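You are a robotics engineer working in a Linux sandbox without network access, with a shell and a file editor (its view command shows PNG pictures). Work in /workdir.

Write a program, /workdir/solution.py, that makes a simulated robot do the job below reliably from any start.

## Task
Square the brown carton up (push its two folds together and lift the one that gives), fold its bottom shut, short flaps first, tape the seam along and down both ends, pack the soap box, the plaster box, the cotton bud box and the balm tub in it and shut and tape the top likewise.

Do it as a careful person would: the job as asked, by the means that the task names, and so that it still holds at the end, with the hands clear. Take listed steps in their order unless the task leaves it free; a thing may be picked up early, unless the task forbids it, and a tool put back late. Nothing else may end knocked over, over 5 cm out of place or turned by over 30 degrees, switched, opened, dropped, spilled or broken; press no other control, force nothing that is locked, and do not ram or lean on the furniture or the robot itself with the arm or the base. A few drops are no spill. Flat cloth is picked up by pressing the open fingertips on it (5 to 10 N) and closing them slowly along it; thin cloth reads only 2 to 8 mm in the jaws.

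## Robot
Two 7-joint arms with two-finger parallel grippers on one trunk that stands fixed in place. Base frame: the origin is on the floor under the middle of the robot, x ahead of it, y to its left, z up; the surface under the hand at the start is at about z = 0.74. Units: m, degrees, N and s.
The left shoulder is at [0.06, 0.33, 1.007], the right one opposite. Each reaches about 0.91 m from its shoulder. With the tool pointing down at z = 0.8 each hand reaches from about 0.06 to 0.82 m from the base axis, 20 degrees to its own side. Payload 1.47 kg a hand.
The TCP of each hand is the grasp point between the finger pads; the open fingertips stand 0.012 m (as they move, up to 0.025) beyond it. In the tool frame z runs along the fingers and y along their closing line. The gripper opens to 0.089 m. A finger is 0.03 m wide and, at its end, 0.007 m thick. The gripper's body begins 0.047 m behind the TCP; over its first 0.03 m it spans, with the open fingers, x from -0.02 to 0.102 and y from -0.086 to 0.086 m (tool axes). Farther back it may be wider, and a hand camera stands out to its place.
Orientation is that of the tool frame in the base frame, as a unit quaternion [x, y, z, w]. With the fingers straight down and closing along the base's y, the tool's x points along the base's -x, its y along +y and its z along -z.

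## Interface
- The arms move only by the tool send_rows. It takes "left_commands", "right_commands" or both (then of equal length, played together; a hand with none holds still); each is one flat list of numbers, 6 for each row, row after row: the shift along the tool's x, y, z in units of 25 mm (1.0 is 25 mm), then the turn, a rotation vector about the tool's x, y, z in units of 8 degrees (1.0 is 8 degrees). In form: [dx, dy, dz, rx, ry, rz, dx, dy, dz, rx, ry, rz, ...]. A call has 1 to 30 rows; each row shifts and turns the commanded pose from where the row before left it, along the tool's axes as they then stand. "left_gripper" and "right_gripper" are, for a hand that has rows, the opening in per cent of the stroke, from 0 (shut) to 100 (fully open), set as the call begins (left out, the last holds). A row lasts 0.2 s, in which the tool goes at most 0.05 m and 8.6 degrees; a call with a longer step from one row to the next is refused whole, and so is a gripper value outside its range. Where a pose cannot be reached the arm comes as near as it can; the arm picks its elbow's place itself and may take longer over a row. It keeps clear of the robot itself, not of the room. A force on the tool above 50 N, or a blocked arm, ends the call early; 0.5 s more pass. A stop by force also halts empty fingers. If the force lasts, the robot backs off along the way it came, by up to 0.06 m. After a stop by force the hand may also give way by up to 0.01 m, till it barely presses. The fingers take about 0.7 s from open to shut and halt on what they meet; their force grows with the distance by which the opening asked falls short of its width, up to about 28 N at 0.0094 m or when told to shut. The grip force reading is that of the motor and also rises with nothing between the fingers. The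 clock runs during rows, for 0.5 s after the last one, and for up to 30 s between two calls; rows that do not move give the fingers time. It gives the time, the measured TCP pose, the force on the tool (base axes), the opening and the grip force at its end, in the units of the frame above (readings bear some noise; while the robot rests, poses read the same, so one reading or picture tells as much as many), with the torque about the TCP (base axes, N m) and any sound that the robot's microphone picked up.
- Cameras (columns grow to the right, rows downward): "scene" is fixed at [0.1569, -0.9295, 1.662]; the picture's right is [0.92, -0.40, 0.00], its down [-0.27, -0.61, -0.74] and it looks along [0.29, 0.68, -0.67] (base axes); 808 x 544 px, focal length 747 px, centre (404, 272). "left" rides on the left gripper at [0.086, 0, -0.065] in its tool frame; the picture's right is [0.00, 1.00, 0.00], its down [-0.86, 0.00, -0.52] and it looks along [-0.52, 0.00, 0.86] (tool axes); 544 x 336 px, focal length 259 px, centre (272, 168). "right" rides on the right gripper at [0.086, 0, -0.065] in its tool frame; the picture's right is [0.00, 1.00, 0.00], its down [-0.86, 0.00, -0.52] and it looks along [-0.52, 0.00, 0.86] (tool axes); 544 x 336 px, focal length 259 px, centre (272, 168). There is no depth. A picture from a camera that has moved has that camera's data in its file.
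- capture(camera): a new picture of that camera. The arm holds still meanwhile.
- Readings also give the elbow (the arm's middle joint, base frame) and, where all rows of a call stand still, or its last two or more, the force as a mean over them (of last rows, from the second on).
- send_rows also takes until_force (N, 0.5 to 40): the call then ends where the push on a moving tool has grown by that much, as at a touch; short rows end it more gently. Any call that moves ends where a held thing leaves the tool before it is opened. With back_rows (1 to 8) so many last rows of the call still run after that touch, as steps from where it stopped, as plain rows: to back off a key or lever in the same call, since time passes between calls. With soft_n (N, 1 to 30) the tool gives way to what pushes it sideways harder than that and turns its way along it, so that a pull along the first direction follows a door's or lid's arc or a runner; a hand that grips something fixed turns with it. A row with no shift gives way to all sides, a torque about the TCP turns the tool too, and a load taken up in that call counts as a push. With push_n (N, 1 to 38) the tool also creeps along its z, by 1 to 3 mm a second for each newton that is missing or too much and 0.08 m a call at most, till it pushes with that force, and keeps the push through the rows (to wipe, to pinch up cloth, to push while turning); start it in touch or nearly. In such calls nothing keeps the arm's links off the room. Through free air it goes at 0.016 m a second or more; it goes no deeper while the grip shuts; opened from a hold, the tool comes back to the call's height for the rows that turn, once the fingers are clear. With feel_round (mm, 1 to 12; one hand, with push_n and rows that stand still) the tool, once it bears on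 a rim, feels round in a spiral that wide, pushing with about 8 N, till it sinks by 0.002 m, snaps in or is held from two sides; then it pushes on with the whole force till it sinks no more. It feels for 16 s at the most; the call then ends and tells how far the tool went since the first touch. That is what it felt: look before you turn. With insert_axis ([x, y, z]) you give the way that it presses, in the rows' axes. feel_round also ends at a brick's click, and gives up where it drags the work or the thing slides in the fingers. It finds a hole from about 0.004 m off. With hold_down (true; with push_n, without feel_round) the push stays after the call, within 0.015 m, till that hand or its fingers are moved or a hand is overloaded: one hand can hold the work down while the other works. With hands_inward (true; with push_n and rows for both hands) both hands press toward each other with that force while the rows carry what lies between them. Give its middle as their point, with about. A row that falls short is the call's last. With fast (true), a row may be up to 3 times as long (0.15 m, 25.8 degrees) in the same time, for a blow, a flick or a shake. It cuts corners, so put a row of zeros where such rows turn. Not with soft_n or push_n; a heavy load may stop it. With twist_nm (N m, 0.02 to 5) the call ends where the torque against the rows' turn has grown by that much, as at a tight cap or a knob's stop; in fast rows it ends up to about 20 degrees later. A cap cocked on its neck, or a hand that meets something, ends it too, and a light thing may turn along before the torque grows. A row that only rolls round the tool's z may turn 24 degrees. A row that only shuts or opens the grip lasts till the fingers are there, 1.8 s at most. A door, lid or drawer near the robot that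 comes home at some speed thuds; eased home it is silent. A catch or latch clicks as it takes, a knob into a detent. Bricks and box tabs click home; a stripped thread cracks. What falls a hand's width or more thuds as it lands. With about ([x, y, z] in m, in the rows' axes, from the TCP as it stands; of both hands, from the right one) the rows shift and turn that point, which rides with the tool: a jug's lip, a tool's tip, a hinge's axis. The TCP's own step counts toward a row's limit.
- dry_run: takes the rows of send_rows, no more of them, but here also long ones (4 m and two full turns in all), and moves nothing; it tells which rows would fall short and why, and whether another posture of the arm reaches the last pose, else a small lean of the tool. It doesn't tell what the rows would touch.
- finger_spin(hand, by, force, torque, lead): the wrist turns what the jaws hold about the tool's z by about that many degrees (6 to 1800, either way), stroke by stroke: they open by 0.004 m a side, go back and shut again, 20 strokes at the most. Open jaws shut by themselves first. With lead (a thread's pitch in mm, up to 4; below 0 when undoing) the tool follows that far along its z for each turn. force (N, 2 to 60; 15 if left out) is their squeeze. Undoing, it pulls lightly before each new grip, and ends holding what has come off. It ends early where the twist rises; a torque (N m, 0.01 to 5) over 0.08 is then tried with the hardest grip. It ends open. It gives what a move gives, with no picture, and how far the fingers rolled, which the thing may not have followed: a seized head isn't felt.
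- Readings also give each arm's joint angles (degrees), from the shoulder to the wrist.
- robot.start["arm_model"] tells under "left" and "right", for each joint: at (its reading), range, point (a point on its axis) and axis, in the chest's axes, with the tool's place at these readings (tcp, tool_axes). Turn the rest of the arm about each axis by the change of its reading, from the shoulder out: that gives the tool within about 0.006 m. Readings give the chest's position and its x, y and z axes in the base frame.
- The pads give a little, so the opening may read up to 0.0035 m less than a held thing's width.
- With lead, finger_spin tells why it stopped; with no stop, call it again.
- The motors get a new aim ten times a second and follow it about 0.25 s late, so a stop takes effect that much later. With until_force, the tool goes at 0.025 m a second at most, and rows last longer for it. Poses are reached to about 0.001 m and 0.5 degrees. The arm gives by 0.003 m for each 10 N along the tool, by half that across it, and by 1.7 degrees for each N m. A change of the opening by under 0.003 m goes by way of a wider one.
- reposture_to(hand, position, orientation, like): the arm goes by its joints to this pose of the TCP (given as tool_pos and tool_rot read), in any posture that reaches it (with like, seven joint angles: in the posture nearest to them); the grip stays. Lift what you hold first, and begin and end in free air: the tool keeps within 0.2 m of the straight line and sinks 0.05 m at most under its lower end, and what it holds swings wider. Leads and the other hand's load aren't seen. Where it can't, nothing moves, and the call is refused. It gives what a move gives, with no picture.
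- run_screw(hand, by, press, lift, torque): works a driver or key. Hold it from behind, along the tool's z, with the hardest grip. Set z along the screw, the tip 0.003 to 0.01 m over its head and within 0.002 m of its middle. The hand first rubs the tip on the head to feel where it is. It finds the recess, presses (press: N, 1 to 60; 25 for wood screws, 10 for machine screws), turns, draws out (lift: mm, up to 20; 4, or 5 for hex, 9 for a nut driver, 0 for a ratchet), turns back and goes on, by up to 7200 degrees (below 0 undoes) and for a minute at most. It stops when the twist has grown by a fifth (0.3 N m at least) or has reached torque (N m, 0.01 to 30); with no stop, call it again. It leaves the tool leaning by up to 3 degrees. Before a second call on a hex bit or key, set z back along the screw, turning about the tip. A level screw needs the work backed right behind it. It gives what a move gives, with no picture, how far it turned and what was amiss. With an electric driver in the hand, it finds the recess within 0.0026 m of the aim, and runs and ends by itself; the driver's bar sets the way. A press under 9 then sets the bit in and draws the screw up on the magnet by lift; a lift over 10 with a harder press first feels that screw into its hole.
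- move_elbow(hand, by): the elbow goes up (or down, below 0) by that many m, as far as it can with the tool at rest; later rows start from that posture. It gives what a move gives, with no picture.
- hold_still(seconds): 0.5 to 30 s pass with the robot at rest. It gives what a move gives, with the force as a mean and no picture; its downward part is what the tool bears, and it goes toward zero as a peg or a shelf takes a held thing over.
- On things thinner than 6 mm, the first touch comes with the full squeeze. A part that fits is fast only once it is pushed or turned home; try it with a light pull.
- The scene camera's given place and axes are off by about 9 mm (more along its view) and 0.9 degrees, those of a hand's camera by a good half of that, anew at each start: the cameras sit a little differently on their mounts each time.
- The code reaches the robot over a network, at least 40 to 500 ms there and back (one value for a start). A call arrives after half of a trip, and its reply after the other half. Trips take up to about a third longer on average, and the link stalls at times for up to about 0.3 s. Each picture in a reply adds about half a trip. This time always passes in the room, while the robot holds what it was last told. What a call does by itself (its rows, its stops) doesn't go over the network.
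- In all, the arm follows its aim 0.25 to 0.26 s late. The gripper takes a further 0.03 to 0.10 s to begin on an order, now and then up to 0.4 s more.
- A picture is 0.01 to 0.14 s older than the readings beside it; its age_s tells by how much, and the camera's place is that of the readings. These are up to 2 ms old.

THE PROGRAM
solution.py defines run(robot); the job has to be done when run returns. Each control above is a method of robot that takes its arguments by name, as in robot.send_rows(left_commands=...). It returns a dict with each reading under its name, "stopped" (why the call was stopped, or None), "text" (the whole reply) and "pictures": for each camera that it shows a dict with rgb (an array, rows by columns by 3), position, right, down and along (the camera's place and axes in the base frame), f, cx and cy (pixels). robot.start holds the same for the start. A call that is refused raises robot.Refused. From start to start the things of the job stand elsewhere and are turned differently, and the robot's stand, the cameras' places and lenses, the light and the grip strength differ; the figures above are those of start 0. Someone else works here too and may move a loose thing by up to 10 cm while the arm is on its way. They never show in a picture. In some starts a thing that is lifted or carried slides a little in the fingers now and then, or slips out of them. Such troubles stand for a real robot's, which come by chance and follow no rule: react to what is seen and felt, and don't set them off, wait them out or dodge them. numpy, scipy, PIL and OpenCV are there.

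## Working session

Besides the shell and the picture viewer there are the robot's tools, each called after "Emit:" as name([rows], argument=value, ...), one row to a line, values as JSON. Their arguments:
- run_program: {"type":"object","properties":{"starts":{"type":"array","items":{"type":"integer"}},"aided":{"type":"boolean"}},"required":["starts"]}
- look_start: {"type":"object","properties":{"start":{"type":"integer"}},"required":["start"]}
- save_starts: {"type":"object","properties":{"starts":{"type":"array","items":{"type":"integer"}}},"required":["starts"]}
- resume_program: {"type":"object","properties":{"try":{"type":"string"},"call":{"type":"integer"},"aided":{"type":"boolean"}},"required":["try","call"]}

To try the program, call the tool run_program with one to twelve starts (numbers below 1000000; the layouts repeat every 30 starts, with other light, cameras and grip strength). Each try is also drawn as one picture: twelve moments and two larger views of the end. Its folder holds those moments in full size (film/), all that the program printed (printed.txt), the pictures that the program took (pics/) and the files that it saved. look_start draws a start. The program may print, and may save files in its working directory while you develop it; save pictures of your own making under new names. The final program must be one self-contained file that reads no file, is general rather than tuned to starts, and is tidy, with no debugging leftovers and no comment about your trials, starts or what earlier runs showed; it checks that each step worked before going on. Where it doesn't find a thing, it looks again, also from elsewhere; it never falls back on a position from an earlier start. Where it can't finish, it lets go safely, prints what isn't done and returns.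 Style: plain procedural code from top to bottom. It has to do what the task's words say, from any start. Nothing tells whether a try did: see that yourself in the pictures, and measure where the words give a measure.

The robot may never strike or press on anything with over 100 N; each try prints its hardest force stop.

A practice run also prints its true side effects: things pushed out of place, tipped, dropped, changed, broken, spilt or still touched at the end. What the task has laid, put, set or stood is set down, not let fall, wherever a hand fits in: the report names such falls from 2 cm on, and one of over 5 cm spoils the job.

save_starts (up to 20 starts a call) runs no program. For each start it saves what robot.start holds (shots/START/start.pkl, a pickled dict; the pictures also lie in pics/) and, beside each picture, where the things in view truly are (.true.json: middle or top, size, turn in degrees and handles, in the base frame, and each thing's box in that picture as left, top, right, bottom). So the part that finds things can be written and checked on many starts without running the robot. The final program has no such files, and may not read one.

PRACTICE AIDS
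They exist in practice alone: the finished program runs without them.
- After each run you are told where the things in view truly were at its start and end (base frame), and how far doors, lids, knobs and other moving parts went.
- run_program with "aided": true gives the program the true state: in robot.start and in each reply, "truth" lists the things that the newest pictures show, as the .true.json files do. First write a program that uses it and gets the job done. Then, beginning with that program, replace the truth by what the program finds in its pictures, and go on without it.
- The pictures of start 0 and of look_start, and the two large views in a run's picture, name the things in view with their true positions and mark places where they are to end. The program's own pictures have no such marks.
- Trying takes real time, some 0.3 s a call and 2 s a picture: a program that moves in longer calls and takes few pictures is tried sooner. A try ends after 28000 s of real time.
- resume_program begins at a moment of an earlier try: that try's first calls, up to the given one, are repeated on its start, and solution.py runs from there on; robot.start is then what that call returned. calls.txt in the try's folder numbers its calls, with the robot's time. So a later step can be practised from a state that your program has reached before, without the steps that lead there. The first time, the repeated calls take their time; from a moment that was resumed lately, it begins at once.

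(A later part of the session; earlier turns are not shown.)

```bash
cd /workdir; ls runs/082_start245/pics | grep png | tail -70 | tr '\n' ' '; tail -300 runs/082_start245/calls.txt | head -110 | awk '{printf "%s:%s:%s ",$1,$2,substr($4,1,3)}'; cat dev/pics.py
```

```text
453_left.png 454_right.png 460_left.png 461_right.png 471_left.png 474_right.png 479_left.png 480_right.png 490_left.png 494_right.png 498_left.png 499_right.png 510_left.png 514_right.png 519_left.png 520_right.png 531_left.png 535_right.png 540_left.png 541_right.png 550_left.png 551_right.png 557_left.png 558_right.png 568_left.png 572_right.png 580_left.png 581_right.png 589_left.png 590_right.png 601_left.png 602_right.png 611_left.png 612_right.png 618_left.png 619_right.png 630_left.png 633_right.png 638_left.png 639_right.png 648_left.png 649_right.png 655_left.png 656_right.png 666_left.png 670_right.png 675_left.png 676_right.png 685_left.png 686_right.png 692_left.png 693_right.png 704_left.png 708_right.png 713_left.png 714_right.png 722_left.png 723_right.png 730_left.png 731_right.png 741_left.png 745_right.png 752_left.png 753_right.png 761_left.png 762_right.png 774_left.png 775_right.png 783_left.png 784_right.png 431:834.8:rep 432:836.9:sen 433:837.0:cap 434:837.1:cap 435:842.4:sen 436:844.3:sen 437:847.3:sen 438:848.6:sen 439:850.0:sen 440:851.0:sen 441:852.3:sen 442:854.1:rep 443:856.0:sen 444:856.1:cap 445:857.7:rep 446:859.1:rep 447:861.1:sen 448:861.2:cap 449:866.4:rep 450:868.1:rep 451:869.5:sen 452:869.5:cap 453:869.7:cap 454:875.7:sen 455:876.9:sen 456:879.8:sen 457:881.2:sen 458:882.5:sen 459:883.5:sen 460:885.6:sen 461:887.6:rep 462:889.5:sen 463:889.6:cap 464:891.3:rep 465:892.8:rep 466:894.8:sen 467:894.8:cap 468:900.1:rep 469:901.6:rep 470:903.3:rep 471:905.4:sen 472:905.5:cap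 473:905.6:cap 474:912.4:sen 475:913.5:sen 476:916.5:sen 477:918.0:sen 478:920.2:sen 479:921.3:sen 480:922.7:sen 481:924.4:rep 482:926.6:sen 483:926.7:cap 484:928.4:rep 485:929.9:rep 486:931.9:sen 487:932.0:cap 488:937.4:rep 489:939.2:rep 490:940.8:rep 491:942.2:sen 492:942.3:cap 493:942.4:cap 494:947.4:sen 495:948.8:sen 496:954.3:sen 497:984.9:hol 498:988.3:sen 499:989.8:sen 500:991.2:sen 501:991.3:cap 502:991.4:cap 503:994.2:sen 504:996.0:rep 505:997.6:rep 506:999.2:rep 507:1001.3:sen 508:1001.4:cap 509:1001.5:cap 510:1008.4:sen 511:1009.7:sen 512:1012.7:sen 513:1014.0:sen 514:1016.2:sen 515:1017.2:sen 516:1018.6:sen 517:1020.6:rep 518:1022.6:sen 519:1022.7:cap 520:1024.4:rep 521:1026.0:rep 522:1027.9:sen 523:1028.0:cap 524:1034.1:rep 525:1035.9:rep 526:1037.7:rep 527:1039.9:rep 528:1042.0:rep 529:1043.3:sen 530:1043.4:cap 531:1043.5:cap 532:1050.5:sen 533:1052.9:sen 534:1054.7:sen 535:1061.1:sen 536:1062.4:sen 537:1063.6:sen 538:1065.0:sen 539:1065.0:cap 540:1065.2:cap # pics.py try cols n1,n2,...: montage of a try's own pictures
import sys,glob
from PIL import Image, ImageDraw
d=glob.glob('/workdir/runs/%s*'%sys.argv[1])[0]; c=int(sys.argv[2]); F=[f for n in sys.argv[3].split(',') for f in sorted(glob.glob(d+'/pics/%03d_*.png'%int(n)))]
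w=min(544,1400//c); h=w*336//544; M=Image.new('RGB',(c*w,-(-len(F)//c)*h))
for i,f in enumerate(F):
    im=Image.open(f).convert('RGB').resize((w,h),Image.LANCZOS); ImageDraw.Draw(im).text((2,2),f.split('/')[-1],fill=(0,0,255)); M.paste(im,(i%c*w,i//c*h))
M.save('/workdir/tmp/m.png')
```

```bash
cd /workdir; cmp solution.py old/final_082.py && echo same; cat dev/check.py; cat dev/packed.py; ls runs | tail -14
```

```text
same
# check.py run_prefix a b: per try: bottom tape (2 views), packed (2 views), top tape (2 views), found by the camera poses
import sys,glob,json
import numpy as np
from PIL import Image, ImageDraw
import cv2
D=sorted(glob.glob('/workdir/runs/%s_*'%sys.argv[1]))[int(sys.argv[2]):int(sys.argv[3])]
w,h=272,224; c=6
F=[]
def orange(f):
    a=np.float32(Image.open(f).convert('RGB')); return a
for d in D:
    p=sorted(glob.glob(d+'/pics/*.png'),key=lambda f:int(f.split('/')[-1].split('_')[0]))
    n=[int(f.split('/')[-1].split('_')[0]) for f in p]
    pairs=[(i,i+1) for i in range(len(p)-1) if 'left' in p[i] and 'right' in p[i+1] and n[i+1]==n[i]+1]
    J=[json.load(open(f[:-4]+'.json')) for f in p]
    last=pairs[-1]
    al=lambda i:np.array(J[i]['along'] if 'along' in J[i] else J[i]['looks_along'])
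    pos=lambda i:np.array(J[i]['position'])
    # first pair after the first picture with the gun in hand
    gunpics=[i for i in range(len(p)) if 'right' in p[i] and (lambda a:((a[230:,240:300,0]>1.6*a[230:,240:300,1])&(a[230:,240:300,0]>50)).mean()>0.5)(orange(p[i]))]
    first=gunpics[0]
    groups=[g for g,hh in zip(gunpics,gunpics[1:]+[10**6]) if hh-g>25]
    bottom=[q for q in pairs if q[0]>first and np.linalg.norm(al(q[0])-al(last[0]))<0.15 and abs(pos(q[0])[2]-pos(last[0])[2])<0.01][0]
    inpair={i for q in pairs for i in q}
    lone=[i for i in range(1,len(p)) if all('left' in p[j] and j not in inpair for j in (i-1,i))][-1]
    packed=[q for q in pairs if q[0]>lone][int(sys.argv[4])]
    F+=[(d,p[i]) for i in bottom+packed+last]
M=Image.new('RGB',(c*w,-(-len(F)//c)*h))
for i,(d,f) in enumerate(F):
    im=Image.open(f).convert('RGB').crop((102,0,442,280)).resize((w,h),Image.LANCZOS); ImageDraw.Draw(im).text((2,2),d.split('_')[-1]+' '+f.split('/')[-1],fill=(0,255,255)); M.paste(im,(i%c*w,i//c*h))
M.save('/workdir/tmp/m.png')
import sys,glob
from PIL import Image, ImageDraw
D=sorted(glob.glob('/workdir/runs/%s_*'%sys.argv[1])); w,h=400,247; c=4; F=[]
for d in D:
    p=sorted(glob.glob(d+'/pics/*.png'),key=lambda f:int(f.split('/')[-1].split('_')[0]))
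    n=[int(f.split('/')[-1].split('_')[0]) for f in p]
    pairs=[(i,i+1) for i in range(len(p)-1) if 'left' in p[i] and 'right' in p[i+1] and n[i+1]==n[i]+1]
    inpair={i for q in pairs for i in q}
    lone=[i for i in range(1,len(p)) if all('left' in p[j] and j not in inpair for j in (i-1,i))][-1]
    F+=[(d,p[i]) for i in [q for q in pairs if q[0]>lone][1]]
M=Image.new('RGB',(c*w,-(-len(F)//c)*h))
for i,(d,f) in enumerate(F):
    im=Image.open(f).convert('RGB').point(lambda v:255*(v/255)**0.7).resize((w,h),Image.LANCZOS); ImageDraw.Draw(im).text((2,2),d.split('_')[-1]+' '+f.split('/')[-1],fill=(0,0,255)); M.paste(im,(i%c*w,i//c*h))
M.save('/workdir/tmp/m.png')
080_start20
081_start7
082_start241
082_start242
082_start243
082_start244
082_start245
082_start246
082_start247
082_start248
082_start249
082_start250
082_start251
082_start252
```

```bash
cd /workdir; python dev/pics.py 082_start245 3 453,454,460,461,479,480; grep -n "def " src/c_steps.py
```

```text
3:def approach_carton(poses_at, wrist=None, widths=None, others=()):
18:def look_down(hand, x, y, height=0.45, lean=0):
26:def survey():
46:def front_wall(box):
52:def pressed_together(u, least):
56:def square_up():
60:    def left_edge(box, s, lean):
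64:    def right_edge(box, s, height, lean):
68:    def outside(box, margin, lift=0.0):
85:    def opening(angle):
92:    def top_edge(angle, sag=None, lean=0):
114:def at_ends(point, u, tilt, reach):
121:def over_ends(box):
125:def work_spot(stance):
132:def in_place(box):
136:def approach_work(*arguments, **options):
143:def carry_carton(tilt, end_tilt, stance):
155:    def carried(k, lift):
176:def fold_short_flaps():
178:    def pressing(box, angle, off=0.0, lift=0.0):
188:    def hovering(box):
205:def from_near(box):
211:def on_seam(box, s, lift):
216:def fold_long_flaps():
218:    def pressing(box, angle, off=0.0, lift=0.0):
230:    def hovering(box):
255:def check_hold():
266:def about_nose(gun, angle, lean, lift=0.0, at=GUN_GRIP):
274:def level(gun):
279:def lift_gun(gun):
307:def pinched():
312:def check_seat():
319:def take_gun():
328:def return_gun():
330:    def laying(angle, lift=0.0):
351:def at_home(gun):
355:def gun_at(box, s, height, lean, aside=0.0):
363:def roller_state(box, lean):
378:def roll(box, state, by, angle, push, lean=None):
383:    def give(force, lean):
399:def bring_gun(box):
412:def tape_seam():
475:def shut_and_tape():
493:def find_good(name):
504:def between_fingers(name):
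509:def over_good(name, good, lift):
517:def handy(name, good):
524:def in_carton(good):
529:def make_room(hand):
538:def take_good(name):
566:def inside(box, end, aside, lift, lean=0.0, pitch=6.0, along=0.05):
573:def free_quarters():
578:def put_in(name, end, side):
609:def leave_carton(box, end):
615:def push_to_wall(name, end, good):
628:def pack(name):
```

View /workdir/tmp/m.png

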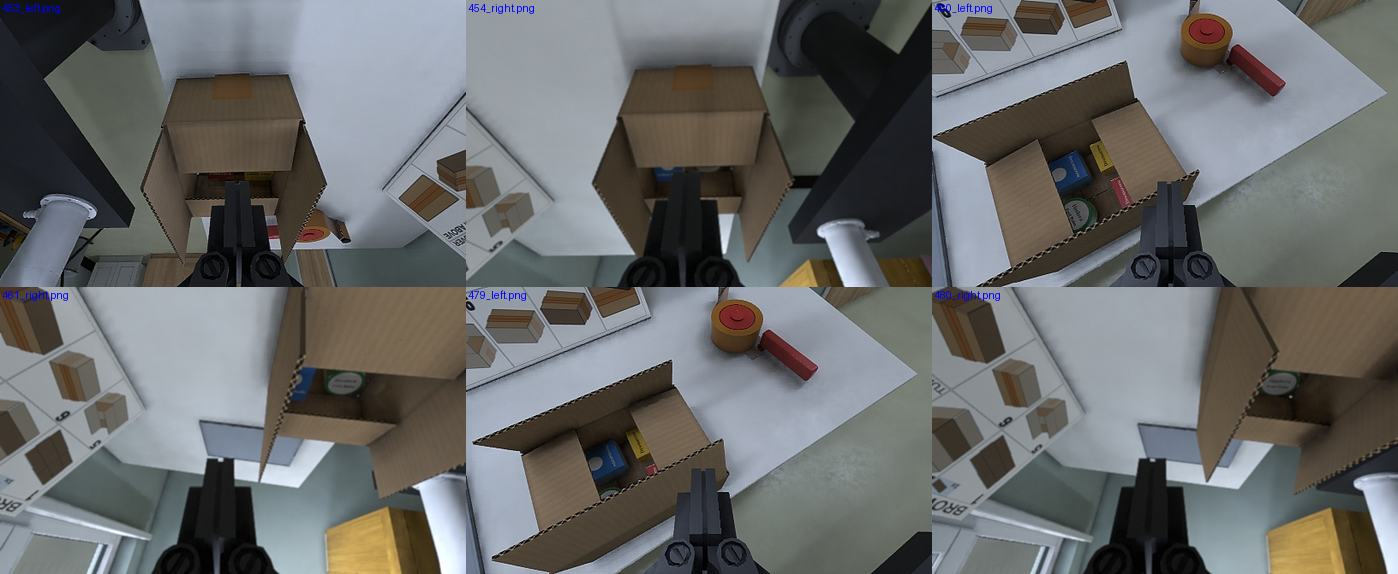

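```bash
cd /workdir; sed -n 110,254p src/c_steps.py; sed -n 470,492p src/c_steps.py; cat runs/082_start245/printed.txt | tail -30
```

```text
    if abs(box["angle"] - 90) > 8:
        raise Trouble("the carton is not square")


def at_ends(point, u, tilt, reach):
    """Both hands with their fingertips on the end walls, reach from the point, swung by tilt about u."""
    down = turn(u, tilt) @ -Z
    return {hand: place(point + side * reach * u, tool_axes(-side * cos(38) * u + sin(38) * down, -down), [0.015, 0, tip_length(0.056)])
            for hand, side in SIDES.items()}


def over_ends(box):
    return at_ends(np.array([box["mid"][0], box["mid"][1], 0.97]), box["u"], 0, 0.20)


def work_spot(stance):
    """Where the carton is to stand: within reach of both hands, and clear of the tape gun."""
    x, y = S["work"][:2]
    x, y = {"bottom up": (x, y), "lying": (x - 0.02, y + 0.04), "upright": (x, -0.085)}[stance]
    return np.array([x, max(y, S["home"][0][1] + 0.235), TABLE])


def in_place(box):
    return box["stance"] == S["stance"] and norm((box["mid"] - work_spot(S["stance"]))[:2]) < 0.03 and box["u"] @ Y > cos(13)


def approach_work(*arguments, **options):
    box = approach_carton(*arguments, **options)
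    if not in_place(box):
        raise Trouble("the carton has left the place of work")
    return box


def carry_carton(tilt, end_tilt, stance):
    """Press the carton between the hands, turn it about its length and set it down at the place of work."""
    spot, above = work_spot(stance), 0.03 if stance == "upright" else 0.0
    box = approach_carton(over_ends, CAMERA_UP, dict.fromkeys(HANDS, 0.052))
    S["stance"] = stance
    if box["stance"] == stance:
        if in_place(box):
            return
        tilt = end_tilt = 0
    u, hold = box["u"], box["mid"] + Z * above
    rest = spot + Z * MIDDLE[stance] + turn(Y, end_tilt - tilt) @ Z * above

    def carried(k, lift):
        point = hold + (rest - hold) * k
        swung = abs(end_tilt - tilt) * k
        point[2] = TABLE + (hold[2] - TABLE) * cos(swung) + (rest[2] - TABLE) * sin(swung) + lift
        return at_ends(point, unit(u + (Y - u) * k), tilt + (end_tilt - tilt) * k, 0.107)

    touch(at_ends(hold + Z * 0.04, u, tilt, 0.15))
    touch(at_ends(hold, u, tilt, 0.128))
    go(carried(0, 0), step=0.004)
    if not pressed_together(u, 3):
        raise Trouble("the hands do not hold the carton")
    # The fingers open a little on the way, so that one of them may lift off the wall without ending the move.
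    stations = [(0, 0.008), (0, 0.016)] + [(k, 0.016) for k in span(0, 1, 0.05)] + [(1, lift) for lift in span(0.016, 0, 0.003)]
    sweep(lambda station: carried(*station), stations, dict.fromkeys(HANDS, 0.056))
    go(at_ends(rest, Y, end_tilt, 0.12), step=0.004, widths=dict.fromkeys(HANDS, 0.06))
    go(at_ends(rest + Z * 0.03, Y, end_tilt, 0.15), step=0.015)
    S["box"] = {**box, "mid": spot + Z * MIDDLE[stance], "u": Y, "v": X, "stance": stance}
    if approach_carton(over_ends, others=[{"stance": box["stance"]}])["stance"] != stance:
        raise Trouble("the carton did not come to stand " + stance)


def fold_short_flaps():
    """Fold both short flaps in together, far enough and for long enough that they stay down."""
    def pressing(box, angle, off=0.0, lift=0.0):
        poses = {}
        for hand, side in SIDES.items():
            inward = -side * box["u"]
            along, out = sin(angle) * inward + cos(angle) * Z, sin(angle) * Z - cos(angle) * inward
            point = box["mid"] - 0.1115 * inward + Z * (0.047 + lift) + 0.055 * along + (0.0015 + off) * out
            edge = -0.015 * np.clip((105 - angle) / 15, -1, 1)
            poses[hand] = place(point, tool_axes(sin(15) * inward - cos(15) * Z, -inward), [edge, 0, TIP])
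        return poses

    def hovering(box):
        return pressing(box, 0, 0.03, 0.07)

    box = approach_work(hovering, CAMERA_OUT, {"left": 0, "right": 0})
    deepest = 138 if box["stance"] == "upright" else 142
    touch(pressing(box, 0, 0.025))
    go(pressing(box, 0), step=0.008)
    sweep(lambda angle: pressing(box, angle), np.r_[span(0, 130, 6), span(130, deepest, 3)])
    wait(30)
    sweep(lambda angle: pressing(box, angle), span(deepest, 60, 6))
    go(pressing(box, 45, lift=0.07), step=0.02)
    S["box"] = {**box, **folded(box, 86, 86, 0, 0)}
    box = approach_carton(hovering)
    if not all(far_flap_down(view, box) for view in S["views"]):
        raise Trouble("a short flap does not stay down")


def from_near(box):
    """The left hand's axes for holding the seam, leaning back out of the tape gun's way."""
    back = sin(28) * box["u"] - cos(28) * box["v"]
    return tool_axes(-sin(55) * back - cos(55) * Z, -back)


def on_seam(box, s, lift):
    """The left hand with one open fingertip on each long flap."""
    return place(box["mid"] + s * box["u"] + Z * (HALF_H + lift), from_near(box), [-0.015, 0, tip_length(0.06)])


def fold_long_flaps():
    """Fold both long flaps shut and leave the left hand holding them."""
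    def pressing(box, angle, off=0.0, lift=0.0):
        u, poses = box["u"], {}
        for hand, side in SIDES.items():
            inward = side * box["v"]
            along, out = sin(angle) * inward + cos(angle) * Z, sin(angle) * Z - cos(angle) * inward
            hinge = box["mid"] - 0.0765 * inward - u * (0.05 if side > 0 else 0.091) + Z * (0.051 + lift)
            point = hinge + ((0.062 if side > 0 else 0.059) + 0.003 * cos(angle)) * along + (off + np.interp(angle, [0, 32], [0.008, 0.0015])) * out
            # One corner of each fingertip keeps its place on the flap: sliding would drag the carton about.
            axes = from_near(box) if side > 0 else tool_axes(sin(28) * u - cos(28) * Z + sin(8) * box["v"], -u)
            poses[hand] = place(point, axes, [-0.015 * side, 0.007 * np.sign(axes[:, 1] @ inward), TIP])
        return poses

    def hovering(box):
        return pressing(box, 0, 0.02, 0.07)

    rise()
    swing("right", shifted(hovering(S["box"])["right"], Z * 0.03 - Y * 0.05), CAMERA_OUT)
    swing("left", shifted(hovering(S["box"])["left"], Z * 0.04 + Y * 0.12), FROM_NEAR)
    box = approach_work(hovering, widths={"left": 0, "right": 0}, others=[folded(S["box"], 86, 86, long, long) for long in (0, 50, 90)])
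    u, v = box["u"], box["v"]
    touch(pressing(box, 0, 0.02))
    go(pressing(box, 0), step=0.008)
    if not sweep(lambda angle: pressing(box, angle), span(0, 94, 5), until_force=25):
        S["jammed"] = True
        raise Trouble("the long flaps jam on the short ones")
    for width in (0.02, 0.04, 0.06):
        point = box["mid"] - 0.059 * u - 0.019 * v + Z * 0.056
        go({"left": place(point, from_near(box), [-0.015, width / 2 + 0.0035, tip_length(width)])}, rows=2, widths={"left": width})
    go({"left": on_seam(box, -0.031, -0.010)}, rows=3)
    S["way out"]["left"] = [on_seam(box, -0.031, 0.06)]
    shift("right", Z * 0.02, step=0.005)
    shift("right", Z * 0.09 - u * 0.09)
    S["box"] = {**box, **folded(box, 90, 90, 90, 90)}
    see_carton(["right"])
    check_hold()


    upright = tool_axes(-Z, S["left"][1][:, 0])
    go({"left": (S["left"][0] + Z * 0.05, upright)}, step=0.02, spin=6)
    go({"left": (box["mid"] * [1, 1, 0] + u * 0.14 + Z * 1.02, upright)}, step=0.03)


def shut_and_tape():
    """Fold the long flaps shut, tape them, put the gun back and look the tape over."""
    if S.pop("jammed", False) and max(S["box"][upper_end(S["box"])][2:]) < 25:
        fold_short_flaps()
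    if not S["rolled"]:
        fold_long_flaps()
        take_gun()
        bring_gun(S["box"])
        tape_seam()
        return_gun()
    box = approach_carton(over_ends, CAMERA_UP)
    rolled, S["rolled"] = S["rolled"], False
    if not rolled or not all(taped(view, box) for view in S["views"]):
        raise Trouble("the tape does not run in one piece from end wall to end wall")


# ---------------------------------------------------------------- the goods

Trouble: the long flaps jam on the short ones
Trouble: the long flaps jam on the short ones
Trouble: the long flaps jam on the short ones
Trouble: the long flaps jam on the short ones
Trouble: the long flaps jam on the short ones
Trouble: the long flaps jam on the short ones
Trouble: the long flaps jam on the short ones
Trouble: the long flaps jam on the short ones
Trouble: the long flaps jam on the short ones
Trouble: the carton is not where it should be
Not done: shut and tape the top
```

```bash
cd /workdir; ls runs/082_start245; sed -n 428,470p runs/082_start245/calls.txt | cut -c1-260; grep -n "def sweep" -A28 src/a_base.py; grep -n "def go" -A45 src/a_base.py
```

```text
calls.txt
film
film.png
pics
printed.txt
solution.py
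428 828.4 s send_rows
429 828.5 s capture
430 833.0 s reposture_to
431 834.8 s reposture_to
432 836.9 s send_rows
433 837.0 s capture
434 837.1 s capture
435 842.4 s send_rows
436 844.3 s send_rows
437 847.3 s send_rows
438 848.6 s send_rows
439 850.0 s send_rows
440 851.0 s send_rows
441 852.3 s send_rows
442 854.1 s reposture_to
443 856.0 s send_rows
444 856.1 s capture
445 857.7 s reposture_to
446 859.1 s reposture_to
447 861.1 s send_rows
448 861.2 s capture
449 866.4 s reposture_to
450 868.1 s reposture_to
451 869.5 s send_rows
452 869.5 s capture
453 869.7 s capture
454 875.7 s send_rows
455 876.9 s send_rows
456 879.8 s send_rows
457 881.2 s send_rows
458 882.5 s send_rows
459 883.5 s send_rows
460 885.6 s send_rows
461 887.6 s reposture_to
462 889.5 s send_rows
463 889.6 s capture
464 891.3 s reposture_to
465 892.8 s reposture_to
466 894.8 s send_rows
467 894.8 s capture
468 900.1 s reposture_to
469 901.6 s reposture_to
470 903.3 s reposture_to
248:def sweep(poses_at, values, widths=None, **options):
249-    """Move through poses_at(value), one row for each value."""
250-    stations = [poses_at(value) for value in values]
251-    return play({hand: [poses[hand] for poses in stations] for hand in stations[0]}, widths, **options)
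252-
253-
254-def span(a, b, step):
255-    return np.linspace(a, b, int(abs(b - a) / step) + 2)[1:]
256-
257-
258-def shift(hand, by, **options):
259-    return go({hand: shifted(S[hand], by)}, **options)
260-
261-
262-def grip(hand, width):
263-    go({hand: S[hand]}, rows=4, widths={hand: width})
264-
265-
266-def wait(seconds):
267-    note(S["robot"].hold_still(seconds=seconds))
268-
269-
270-def swing(hand, pose, wrist):
271-    """Take an empty hand through free air to a pose, in the posture that the wrist angles pick."""
272-    start, goal = reading(hand, "joint angles"), posture(hand, pose, wrist)
273-    lowest = min(S[hand][0][2], pose[0][2])
274-    for k in np.linspace(0, 1, int(np.abs(goal - start).max() / 70) + 2)[1:]:
275-        joints = start + (goal - start) * k
276-        position, axes = pose if k == 1 else forward(hand, joints)[:2]
241:def go(targets, step=0.04, spin=8.0, rows=1, widths=None, **options):
242-    """Move the hands straight to their poses, by at most step and spin a row."""
243-    for hand, (position, axes) in targets.items():
244-        rows = max(rows, norm(position - S[hand][0]) / step, np.degrees(norm(rotvec(S[hand][1].T @ axes))) / spin)
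245-    return play({hand: between(S[hand], pose, int(np.ceil(rows))) for hand, pose in targets.items()}, widths, **options)
246-
247-
248-def sweep(poses_at, values, widths=None, **options):
249-    """Move through poses_at(value), one row for each value."""
250-    stations = [poses_at(value) for value in values]
251-    return play({hand: [poses[hand] for poses in stations] for hand in stations[0]}, widths, **options)
252-
253-
254-def span(a, b, step):
255-    return np.linspace(a, b, int(abs(b - a) / step) + 2)[1:]
256-
257-
258-def shift(hand, by, **options):
259-    return go({hand: shifted(S[hand], by)}, **options)
260-
261-
262-def grip(hand, width):
263-    go({hand: S[hand]}, rows=4, widths={hand: width})
264-
265-
266-def wait(seconds):
267-    note(S["robot"].hold_still(seconds=seconds))
268-
269-
270-def swing(hand, pose, wrist):
271-    """Take an empty hand through free air to a pose, in the posture that the wrist angles pick."""
272-    start, goal = reading(hand, "joint angles"), posture(hand, pose, wrist)
273-    lowest = min(S[hand][0][2], pose[0][2])
274-    for k in np.linspace(0, 1, int(np.abs(goal - start).max() / 70) + 2)[1:]:
275-        joints = start + (goal - start) * k
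276-        position, axes = pose if k == 1 else forward(hand, joints)[:2]
277-        position = np.maximum(position, [-1, -1, lowest])
278-        joints = solve(hand, (position, axes), joints)
279-        note(S["robot"].reposture_to(hand=hand, position=position.tolist(), like=joints.tolist(),
280-                                     orientation=Rotation.from_matrix(axes).as_quat().tolist()))
281-        if S["now"]["stopped"]:
282-            S[hand] = measured(hand)
283-            raise Trouble("the arm met something")
284-        S[hand] = (position, axes)
285-
286-
```

```bash
cd /workdir; cat src/d_mend.py | tail -120; cat dev/preset.py; cat dev/lg.sh; cat dev/mk.sh
```

```text
    rise(height=1.06)


def seize_gun(hand, gun):
    """Grip a stray tape gun by its handle's neck, or else across its roll. Returns the height to lower that grip to, or None without room."""
    nose, across, face = gun[1].T
    # The side plate covers the neck where it lies uppermost.
    neck, hub = (gun[0] + gun[1] @ at for at in ([-0.05 if face[2] > 0.75 else -0.062, GUN_GRIP[1], 0], GUN_HUB))
    closing, width = (across, 0.021) if abs(face[2]) > 0.75 else (unit(np.cross(Z, nose)), 0.031)
    if seize(hand, neck, [closing], width, 0.01, lambda fingers: fingers @ nose > -0.1):
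        return 0.018
    if abs(face[2]) < 0.25 and seize(hand, hub, [face], 2 * GUN_HALF, -0.02, lambda fingers: abs(fingers @ nose) < 0.55):
        return 0.05


def fetch_gun(near):
    """Bring a tape gun that fell back to its place, the right way up.

    From far to the left, the left hand first brings it beside the carton. It is turned over at a free spot beside its place."""
    home, (x, y, _) = S["home"], S["box"]["mid"]
    free = np.array([S["back"][0] - 0.155, min(home[0][1] - 0.03, y - 0.375), TABLE + GUN_HALF])
    for _ in range(9):
        (hand, gun), near = find_stray("tape gun", near), free
        nose, _, face = gun[1].T
        if at_home(gun):
            return
        if face[2] < -0.97 and norm(gun[0] - free) < 0.05 and nose[0] < -cos(30):
            lift_gun(level(gun))
            return_gun()
            continue
        height, parts = seize_gun(hand, gun), gun_shape(gun)
        if not height:
            near = gun[0] + gun[1] @ GUN_HUB
            shove(hand, parts, near, home[0])
        elif hand == "left":
            near = np.array([min(free[0], x + 0.06), y + 0.21, TABLE])
            set_down(hand, parts, gun[0], near, 0, height)
        elif abs(face[2]) > 0.75:
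            goal = heading(S[hand][1]) + ((heading(home[1]) if face[2] > 0 else 180) - heading(gun[1]) + 180) % 360 - 180
            near = home[0] if face[2] > 0 and abs(goal) < 110 else free
            set_down(hand, parts, gun[0], near, goal, height)
        else:
            set_down(hand, parts, gun[0], free, 0, height, -42 * np.sign(face @ S[hand][1][:, 1]))
    raise Trouble("the tape gun cannot be brought back")


def fetch_good(name, near):
    """Lay one of the goods that fell flat on a free spot. One that fell into the carton stays there if it lies flat or cannot be gripped."""
    width, _, height = GOODS[name]
    for _ in range(7):
        _, good = find_stray(name, near)
        flat, tall = abs(good[1][2, 2]) > cos(45), np.abs(good[1][2]) @ GOODS[name]
        S["packed"].pop(name, None)
        quarter = min(free_quarters(), key=lambda quarter: -quarter[0] * (good[0] - S["box"]["mid"]) @ S["box"]["u"])
        if in_carton(good) and good[0][2] + tall / 2 < CARTON_FLOOR + height + 0.012:
            S["packed"][name] = quarter
        if name in S["packed"] or handy(name, good):
            return
        if name == "balm tub" and flat:
            closings = [good[1] @ turn(Z, yaw) @ X for yaw in range(0, 180, 30)]
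        else:
            closings = [good[1][:, 0 if flat else 2]]
        others = [other[0] for other in (good_in(S["views"][:1], other) for other in GOODS if other != name) if other]
        spots = [S["box"]["mid"] + [x, y, 0] for x, y in product((0.06, 0.11, 0.16), (0.25, 0.31, 0.37, 0.43, 0.49))]
        near = max(spots, key=lambda spot: min([0.14] + [norm((other - spot)[:2]) for other in others]))
        if seize("left", good[0], closings, width if flat else height, 0.02 - tall / 2):
            set_down("left", good_shape(name, good), good[0], near, 0, 0.005, 0 if flat else -42)
        elif in_carton(good):
            S["packed"][name] = quarter
            return
        else:
            shove("left", good_shape(name, good), good[0], near)
            near = good[0]
    raise Trouble("the %s cannot be brought back" % name)


# ---------------------------------------------------------------- the job

def attempt(step, *arguments):
    """Do a step. Where it goes wrong, put things in order and do it again. Returns whether it was done."""
    for tries in range(10):
        try:
            if tries:
                let_go()
            if tries and "box" in S:
                find_carton()
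                if S["astray"] == "tape gun":
                    fetch_gun(S["lost at"])
                elif S["astray"]:
                    fetch_good(S["astray"], S["lost at"])
                S["astray"] = None
                if step is not carry_carton and S["stance"] != "lying" and not in_place(S["box"]):
                    if S["box"]["stance"] != S["stance"]:
                        raise Trouble("the carton has fallen over")
                    carry_carton(0, 0, S["stance"])
            step(*arguments)
            return True
        except (Trouble, S["robot"].Refused) as trouble:
            print("Trouble:", trouble)
            S["lost at"] = S["right" if S["astray"] == "tape gun" else "left"][0]
    return False


def run(robot):
    S.clear()
    S.update({"robot": robot, "now": robot.start, "heard": [], "white": {}, "holding": {}, "way out": {hand: [] for hand in HANDS},
              "shelf": np.array([2.0, 0, 0]), "astray": None, "stance": "lying", "rolled": False, "strips": [], "packed": {}, "reached": []})
    S.update({hand: measured(hand) for hand in HANDS})
    steps = [("find the carton", survey), ("square the carton", square_up),
             ("stand it bottom up", carry_carton, -10, 80, "bottom up"),
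             ("fold the bottom's short flaps", fold_short_flaps), ("shut and tape the bottom", shut_and_tape),
             ("lay it on its side", carry_carton, 80, -10, "lying"), ("stand it upright", carry_carton, 80, -10, "upright"),
             *[("pack the " + name, pack, name) for name in GOODS],
             ("fold the top's short flaps", fold_short_flaps), ("shut and tape the top", shut_and_tape)]
    while steps and attempt(*steps[0][1:]):
        steps.pop(0)
    if steps:
        print("Not done:", ", ".join(step[0] for step in steps))
        with suppress(Trouble, robot.Refused):
            let_go()
# preset.py try 'python statements' : dev solution.py that starts in mid-job, with the survey redone from the try's pictures
exec(open('/workdir/dev/leaf.py').read())
import subprocess
class R:
    def capture(s,camera): return {'pictures':{camera:s.p}}
d=glob.glob('/workdir/runs/%s*'%sys.argv[1])[0]; F=[f for f in sorted(glob.glob(d+'/pics/*.png')) if '/000_' not in f][:4]
S['robot']=r=R(); S['white']={}; S['mount']={h:np.zeros(6) for h in ('left','right')}; V=[]
for f in F: r.p=raw(f); V.append(G['photo'](f.split('_')[-1][:-4]))
flat={"u":Y,"v":X,"angle":2.0,"stance":"lying","bottom":np.zeros(4),"top":np.zeros(4)}
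box=G['carton_in'](V[:1],[{**flat,"mid":s} for s in G['blobs'](V[0],G['coloured'](V[0],'card'),.747)],42,.03); S['box']=box=G['calibrate'](V,box); x,y=G['front_wall'](box)[:2]
home=G['level'](G['gun_in'](V[:1],G['gun_guesses'](V[0],[np.eye(3)])) or (A([x+.08,y-.4,.769]),np.eye(3))); print(x,y,home[0],G['heading'](home[1]))
subprocess.run('bash dev/mk.sh see',shell=True,cwd='/workdir'); s=open('/workdir/solution.py').read()
pre='''    array, float32 = np.array, np.float32
    S.update(mount=%r, white=%r, home=%r); x, y = %r, %r
    S.update(work=np.array([max(0.405, x - 0.087), max(-0.135, y - 0.155), TABLE]), back=np.array([x + 0.185, y - 0.05, TABLE]), shelf=np.array([x + 0.19, y - 0.235, 1.245]))
    S["leaflet"] = board(leaning(S["back"], 0), 0.27)
    def preset(stance, bottom, astray, first, last):
        S.update(stance=stance, astray=astray, box=dict(mid=work_spot(stance) + Z * MIDDLE[stance], u=Y, v=X, angle=90., stance=stance, bottom=np.full(4, bottom), top=np.zeros(4)))
        S["lost at"] = S["box"]["mid"] + [0, -.2 if astray == "tape gun" else .15, 0]
        steps[:] = steps[first:last]; step, once = steps[0][1], [1]
        def broken(*a):
            if once and once.pop(): raise Trouble("preset")
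            step(*a)
        steps[0] = (steps[0][0], broken, *steps[0][2:])
    %s
'''%(S['mount'],S['white'],home,float(x),float(y),sys.argv[2])
open('/workdir/solution.py','w').write(s.replace('    while steps and attempt(',pre+'    while steps and attempt('))
#!/bin/bash
# lg.sh try from to [width] [grep]: compact log
awk -v a=$2 -v b=$3 '/^#/{n=substr($1,2)+0} n>=a&&n<=b' /workdir/runs/$1/log.txt | sed -e 's/tape_seam>roll:[0-9]* //; s/shut_and_tape>//; s/approach_carton>see_carton:[0-9]* //; s/ s90,90 l90,90//; s/ snan,nan lnan,nan//; s/-0,/0,/g; s/,-0\]/,0]/g' | awk '/^#/{printf "\n%s",$0;next}{gsub(/^ +/," ");printf "%s",$0}' | grep -E "${5:-.}" | cut -c1-${4:-200}; echo
#!/bin/bash
# mk.sh truth|see [try N]
cd /workdir
{ cat src/a_base.py; [ $1 = truth ] && cat src/b_truth.py || cat src/b_see.py; cat src/c_steps.py src/d_mend.py; [ $1 = see ] && sed -n '/^def true_box/,/^def see_carton/p' src/b_truth.py | head -n -1
if [ -n "$2" ]; then echo "_SRC='$(ls -d /workdir/runs/$2*)/rec.pkl'; _N=$3"; else echo "_SRC=None; _N=0"; fi; echo "_DROP=${DROP:-None}; _STOP=${STOP:-None}; _RDROP=${RDROP:-None}"; cat dev/proxy2.py; } > solution.py; python -m py_compile solution.py
```

```bash
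cd /workdir; python dev/check.py 082 0 4 2 && cp tmp/m.png tmp/c1.png; python dev/check.py 082 5 9 2 && cp tmp/m.png tmp/c2.png; python dev/check.py 082 9 12 2 && cp tmp/m.png tmp/c3.png; python dev/packed.py 082 && cp tmp/m.png tmp/c4.png
```

```text
(no output)
```

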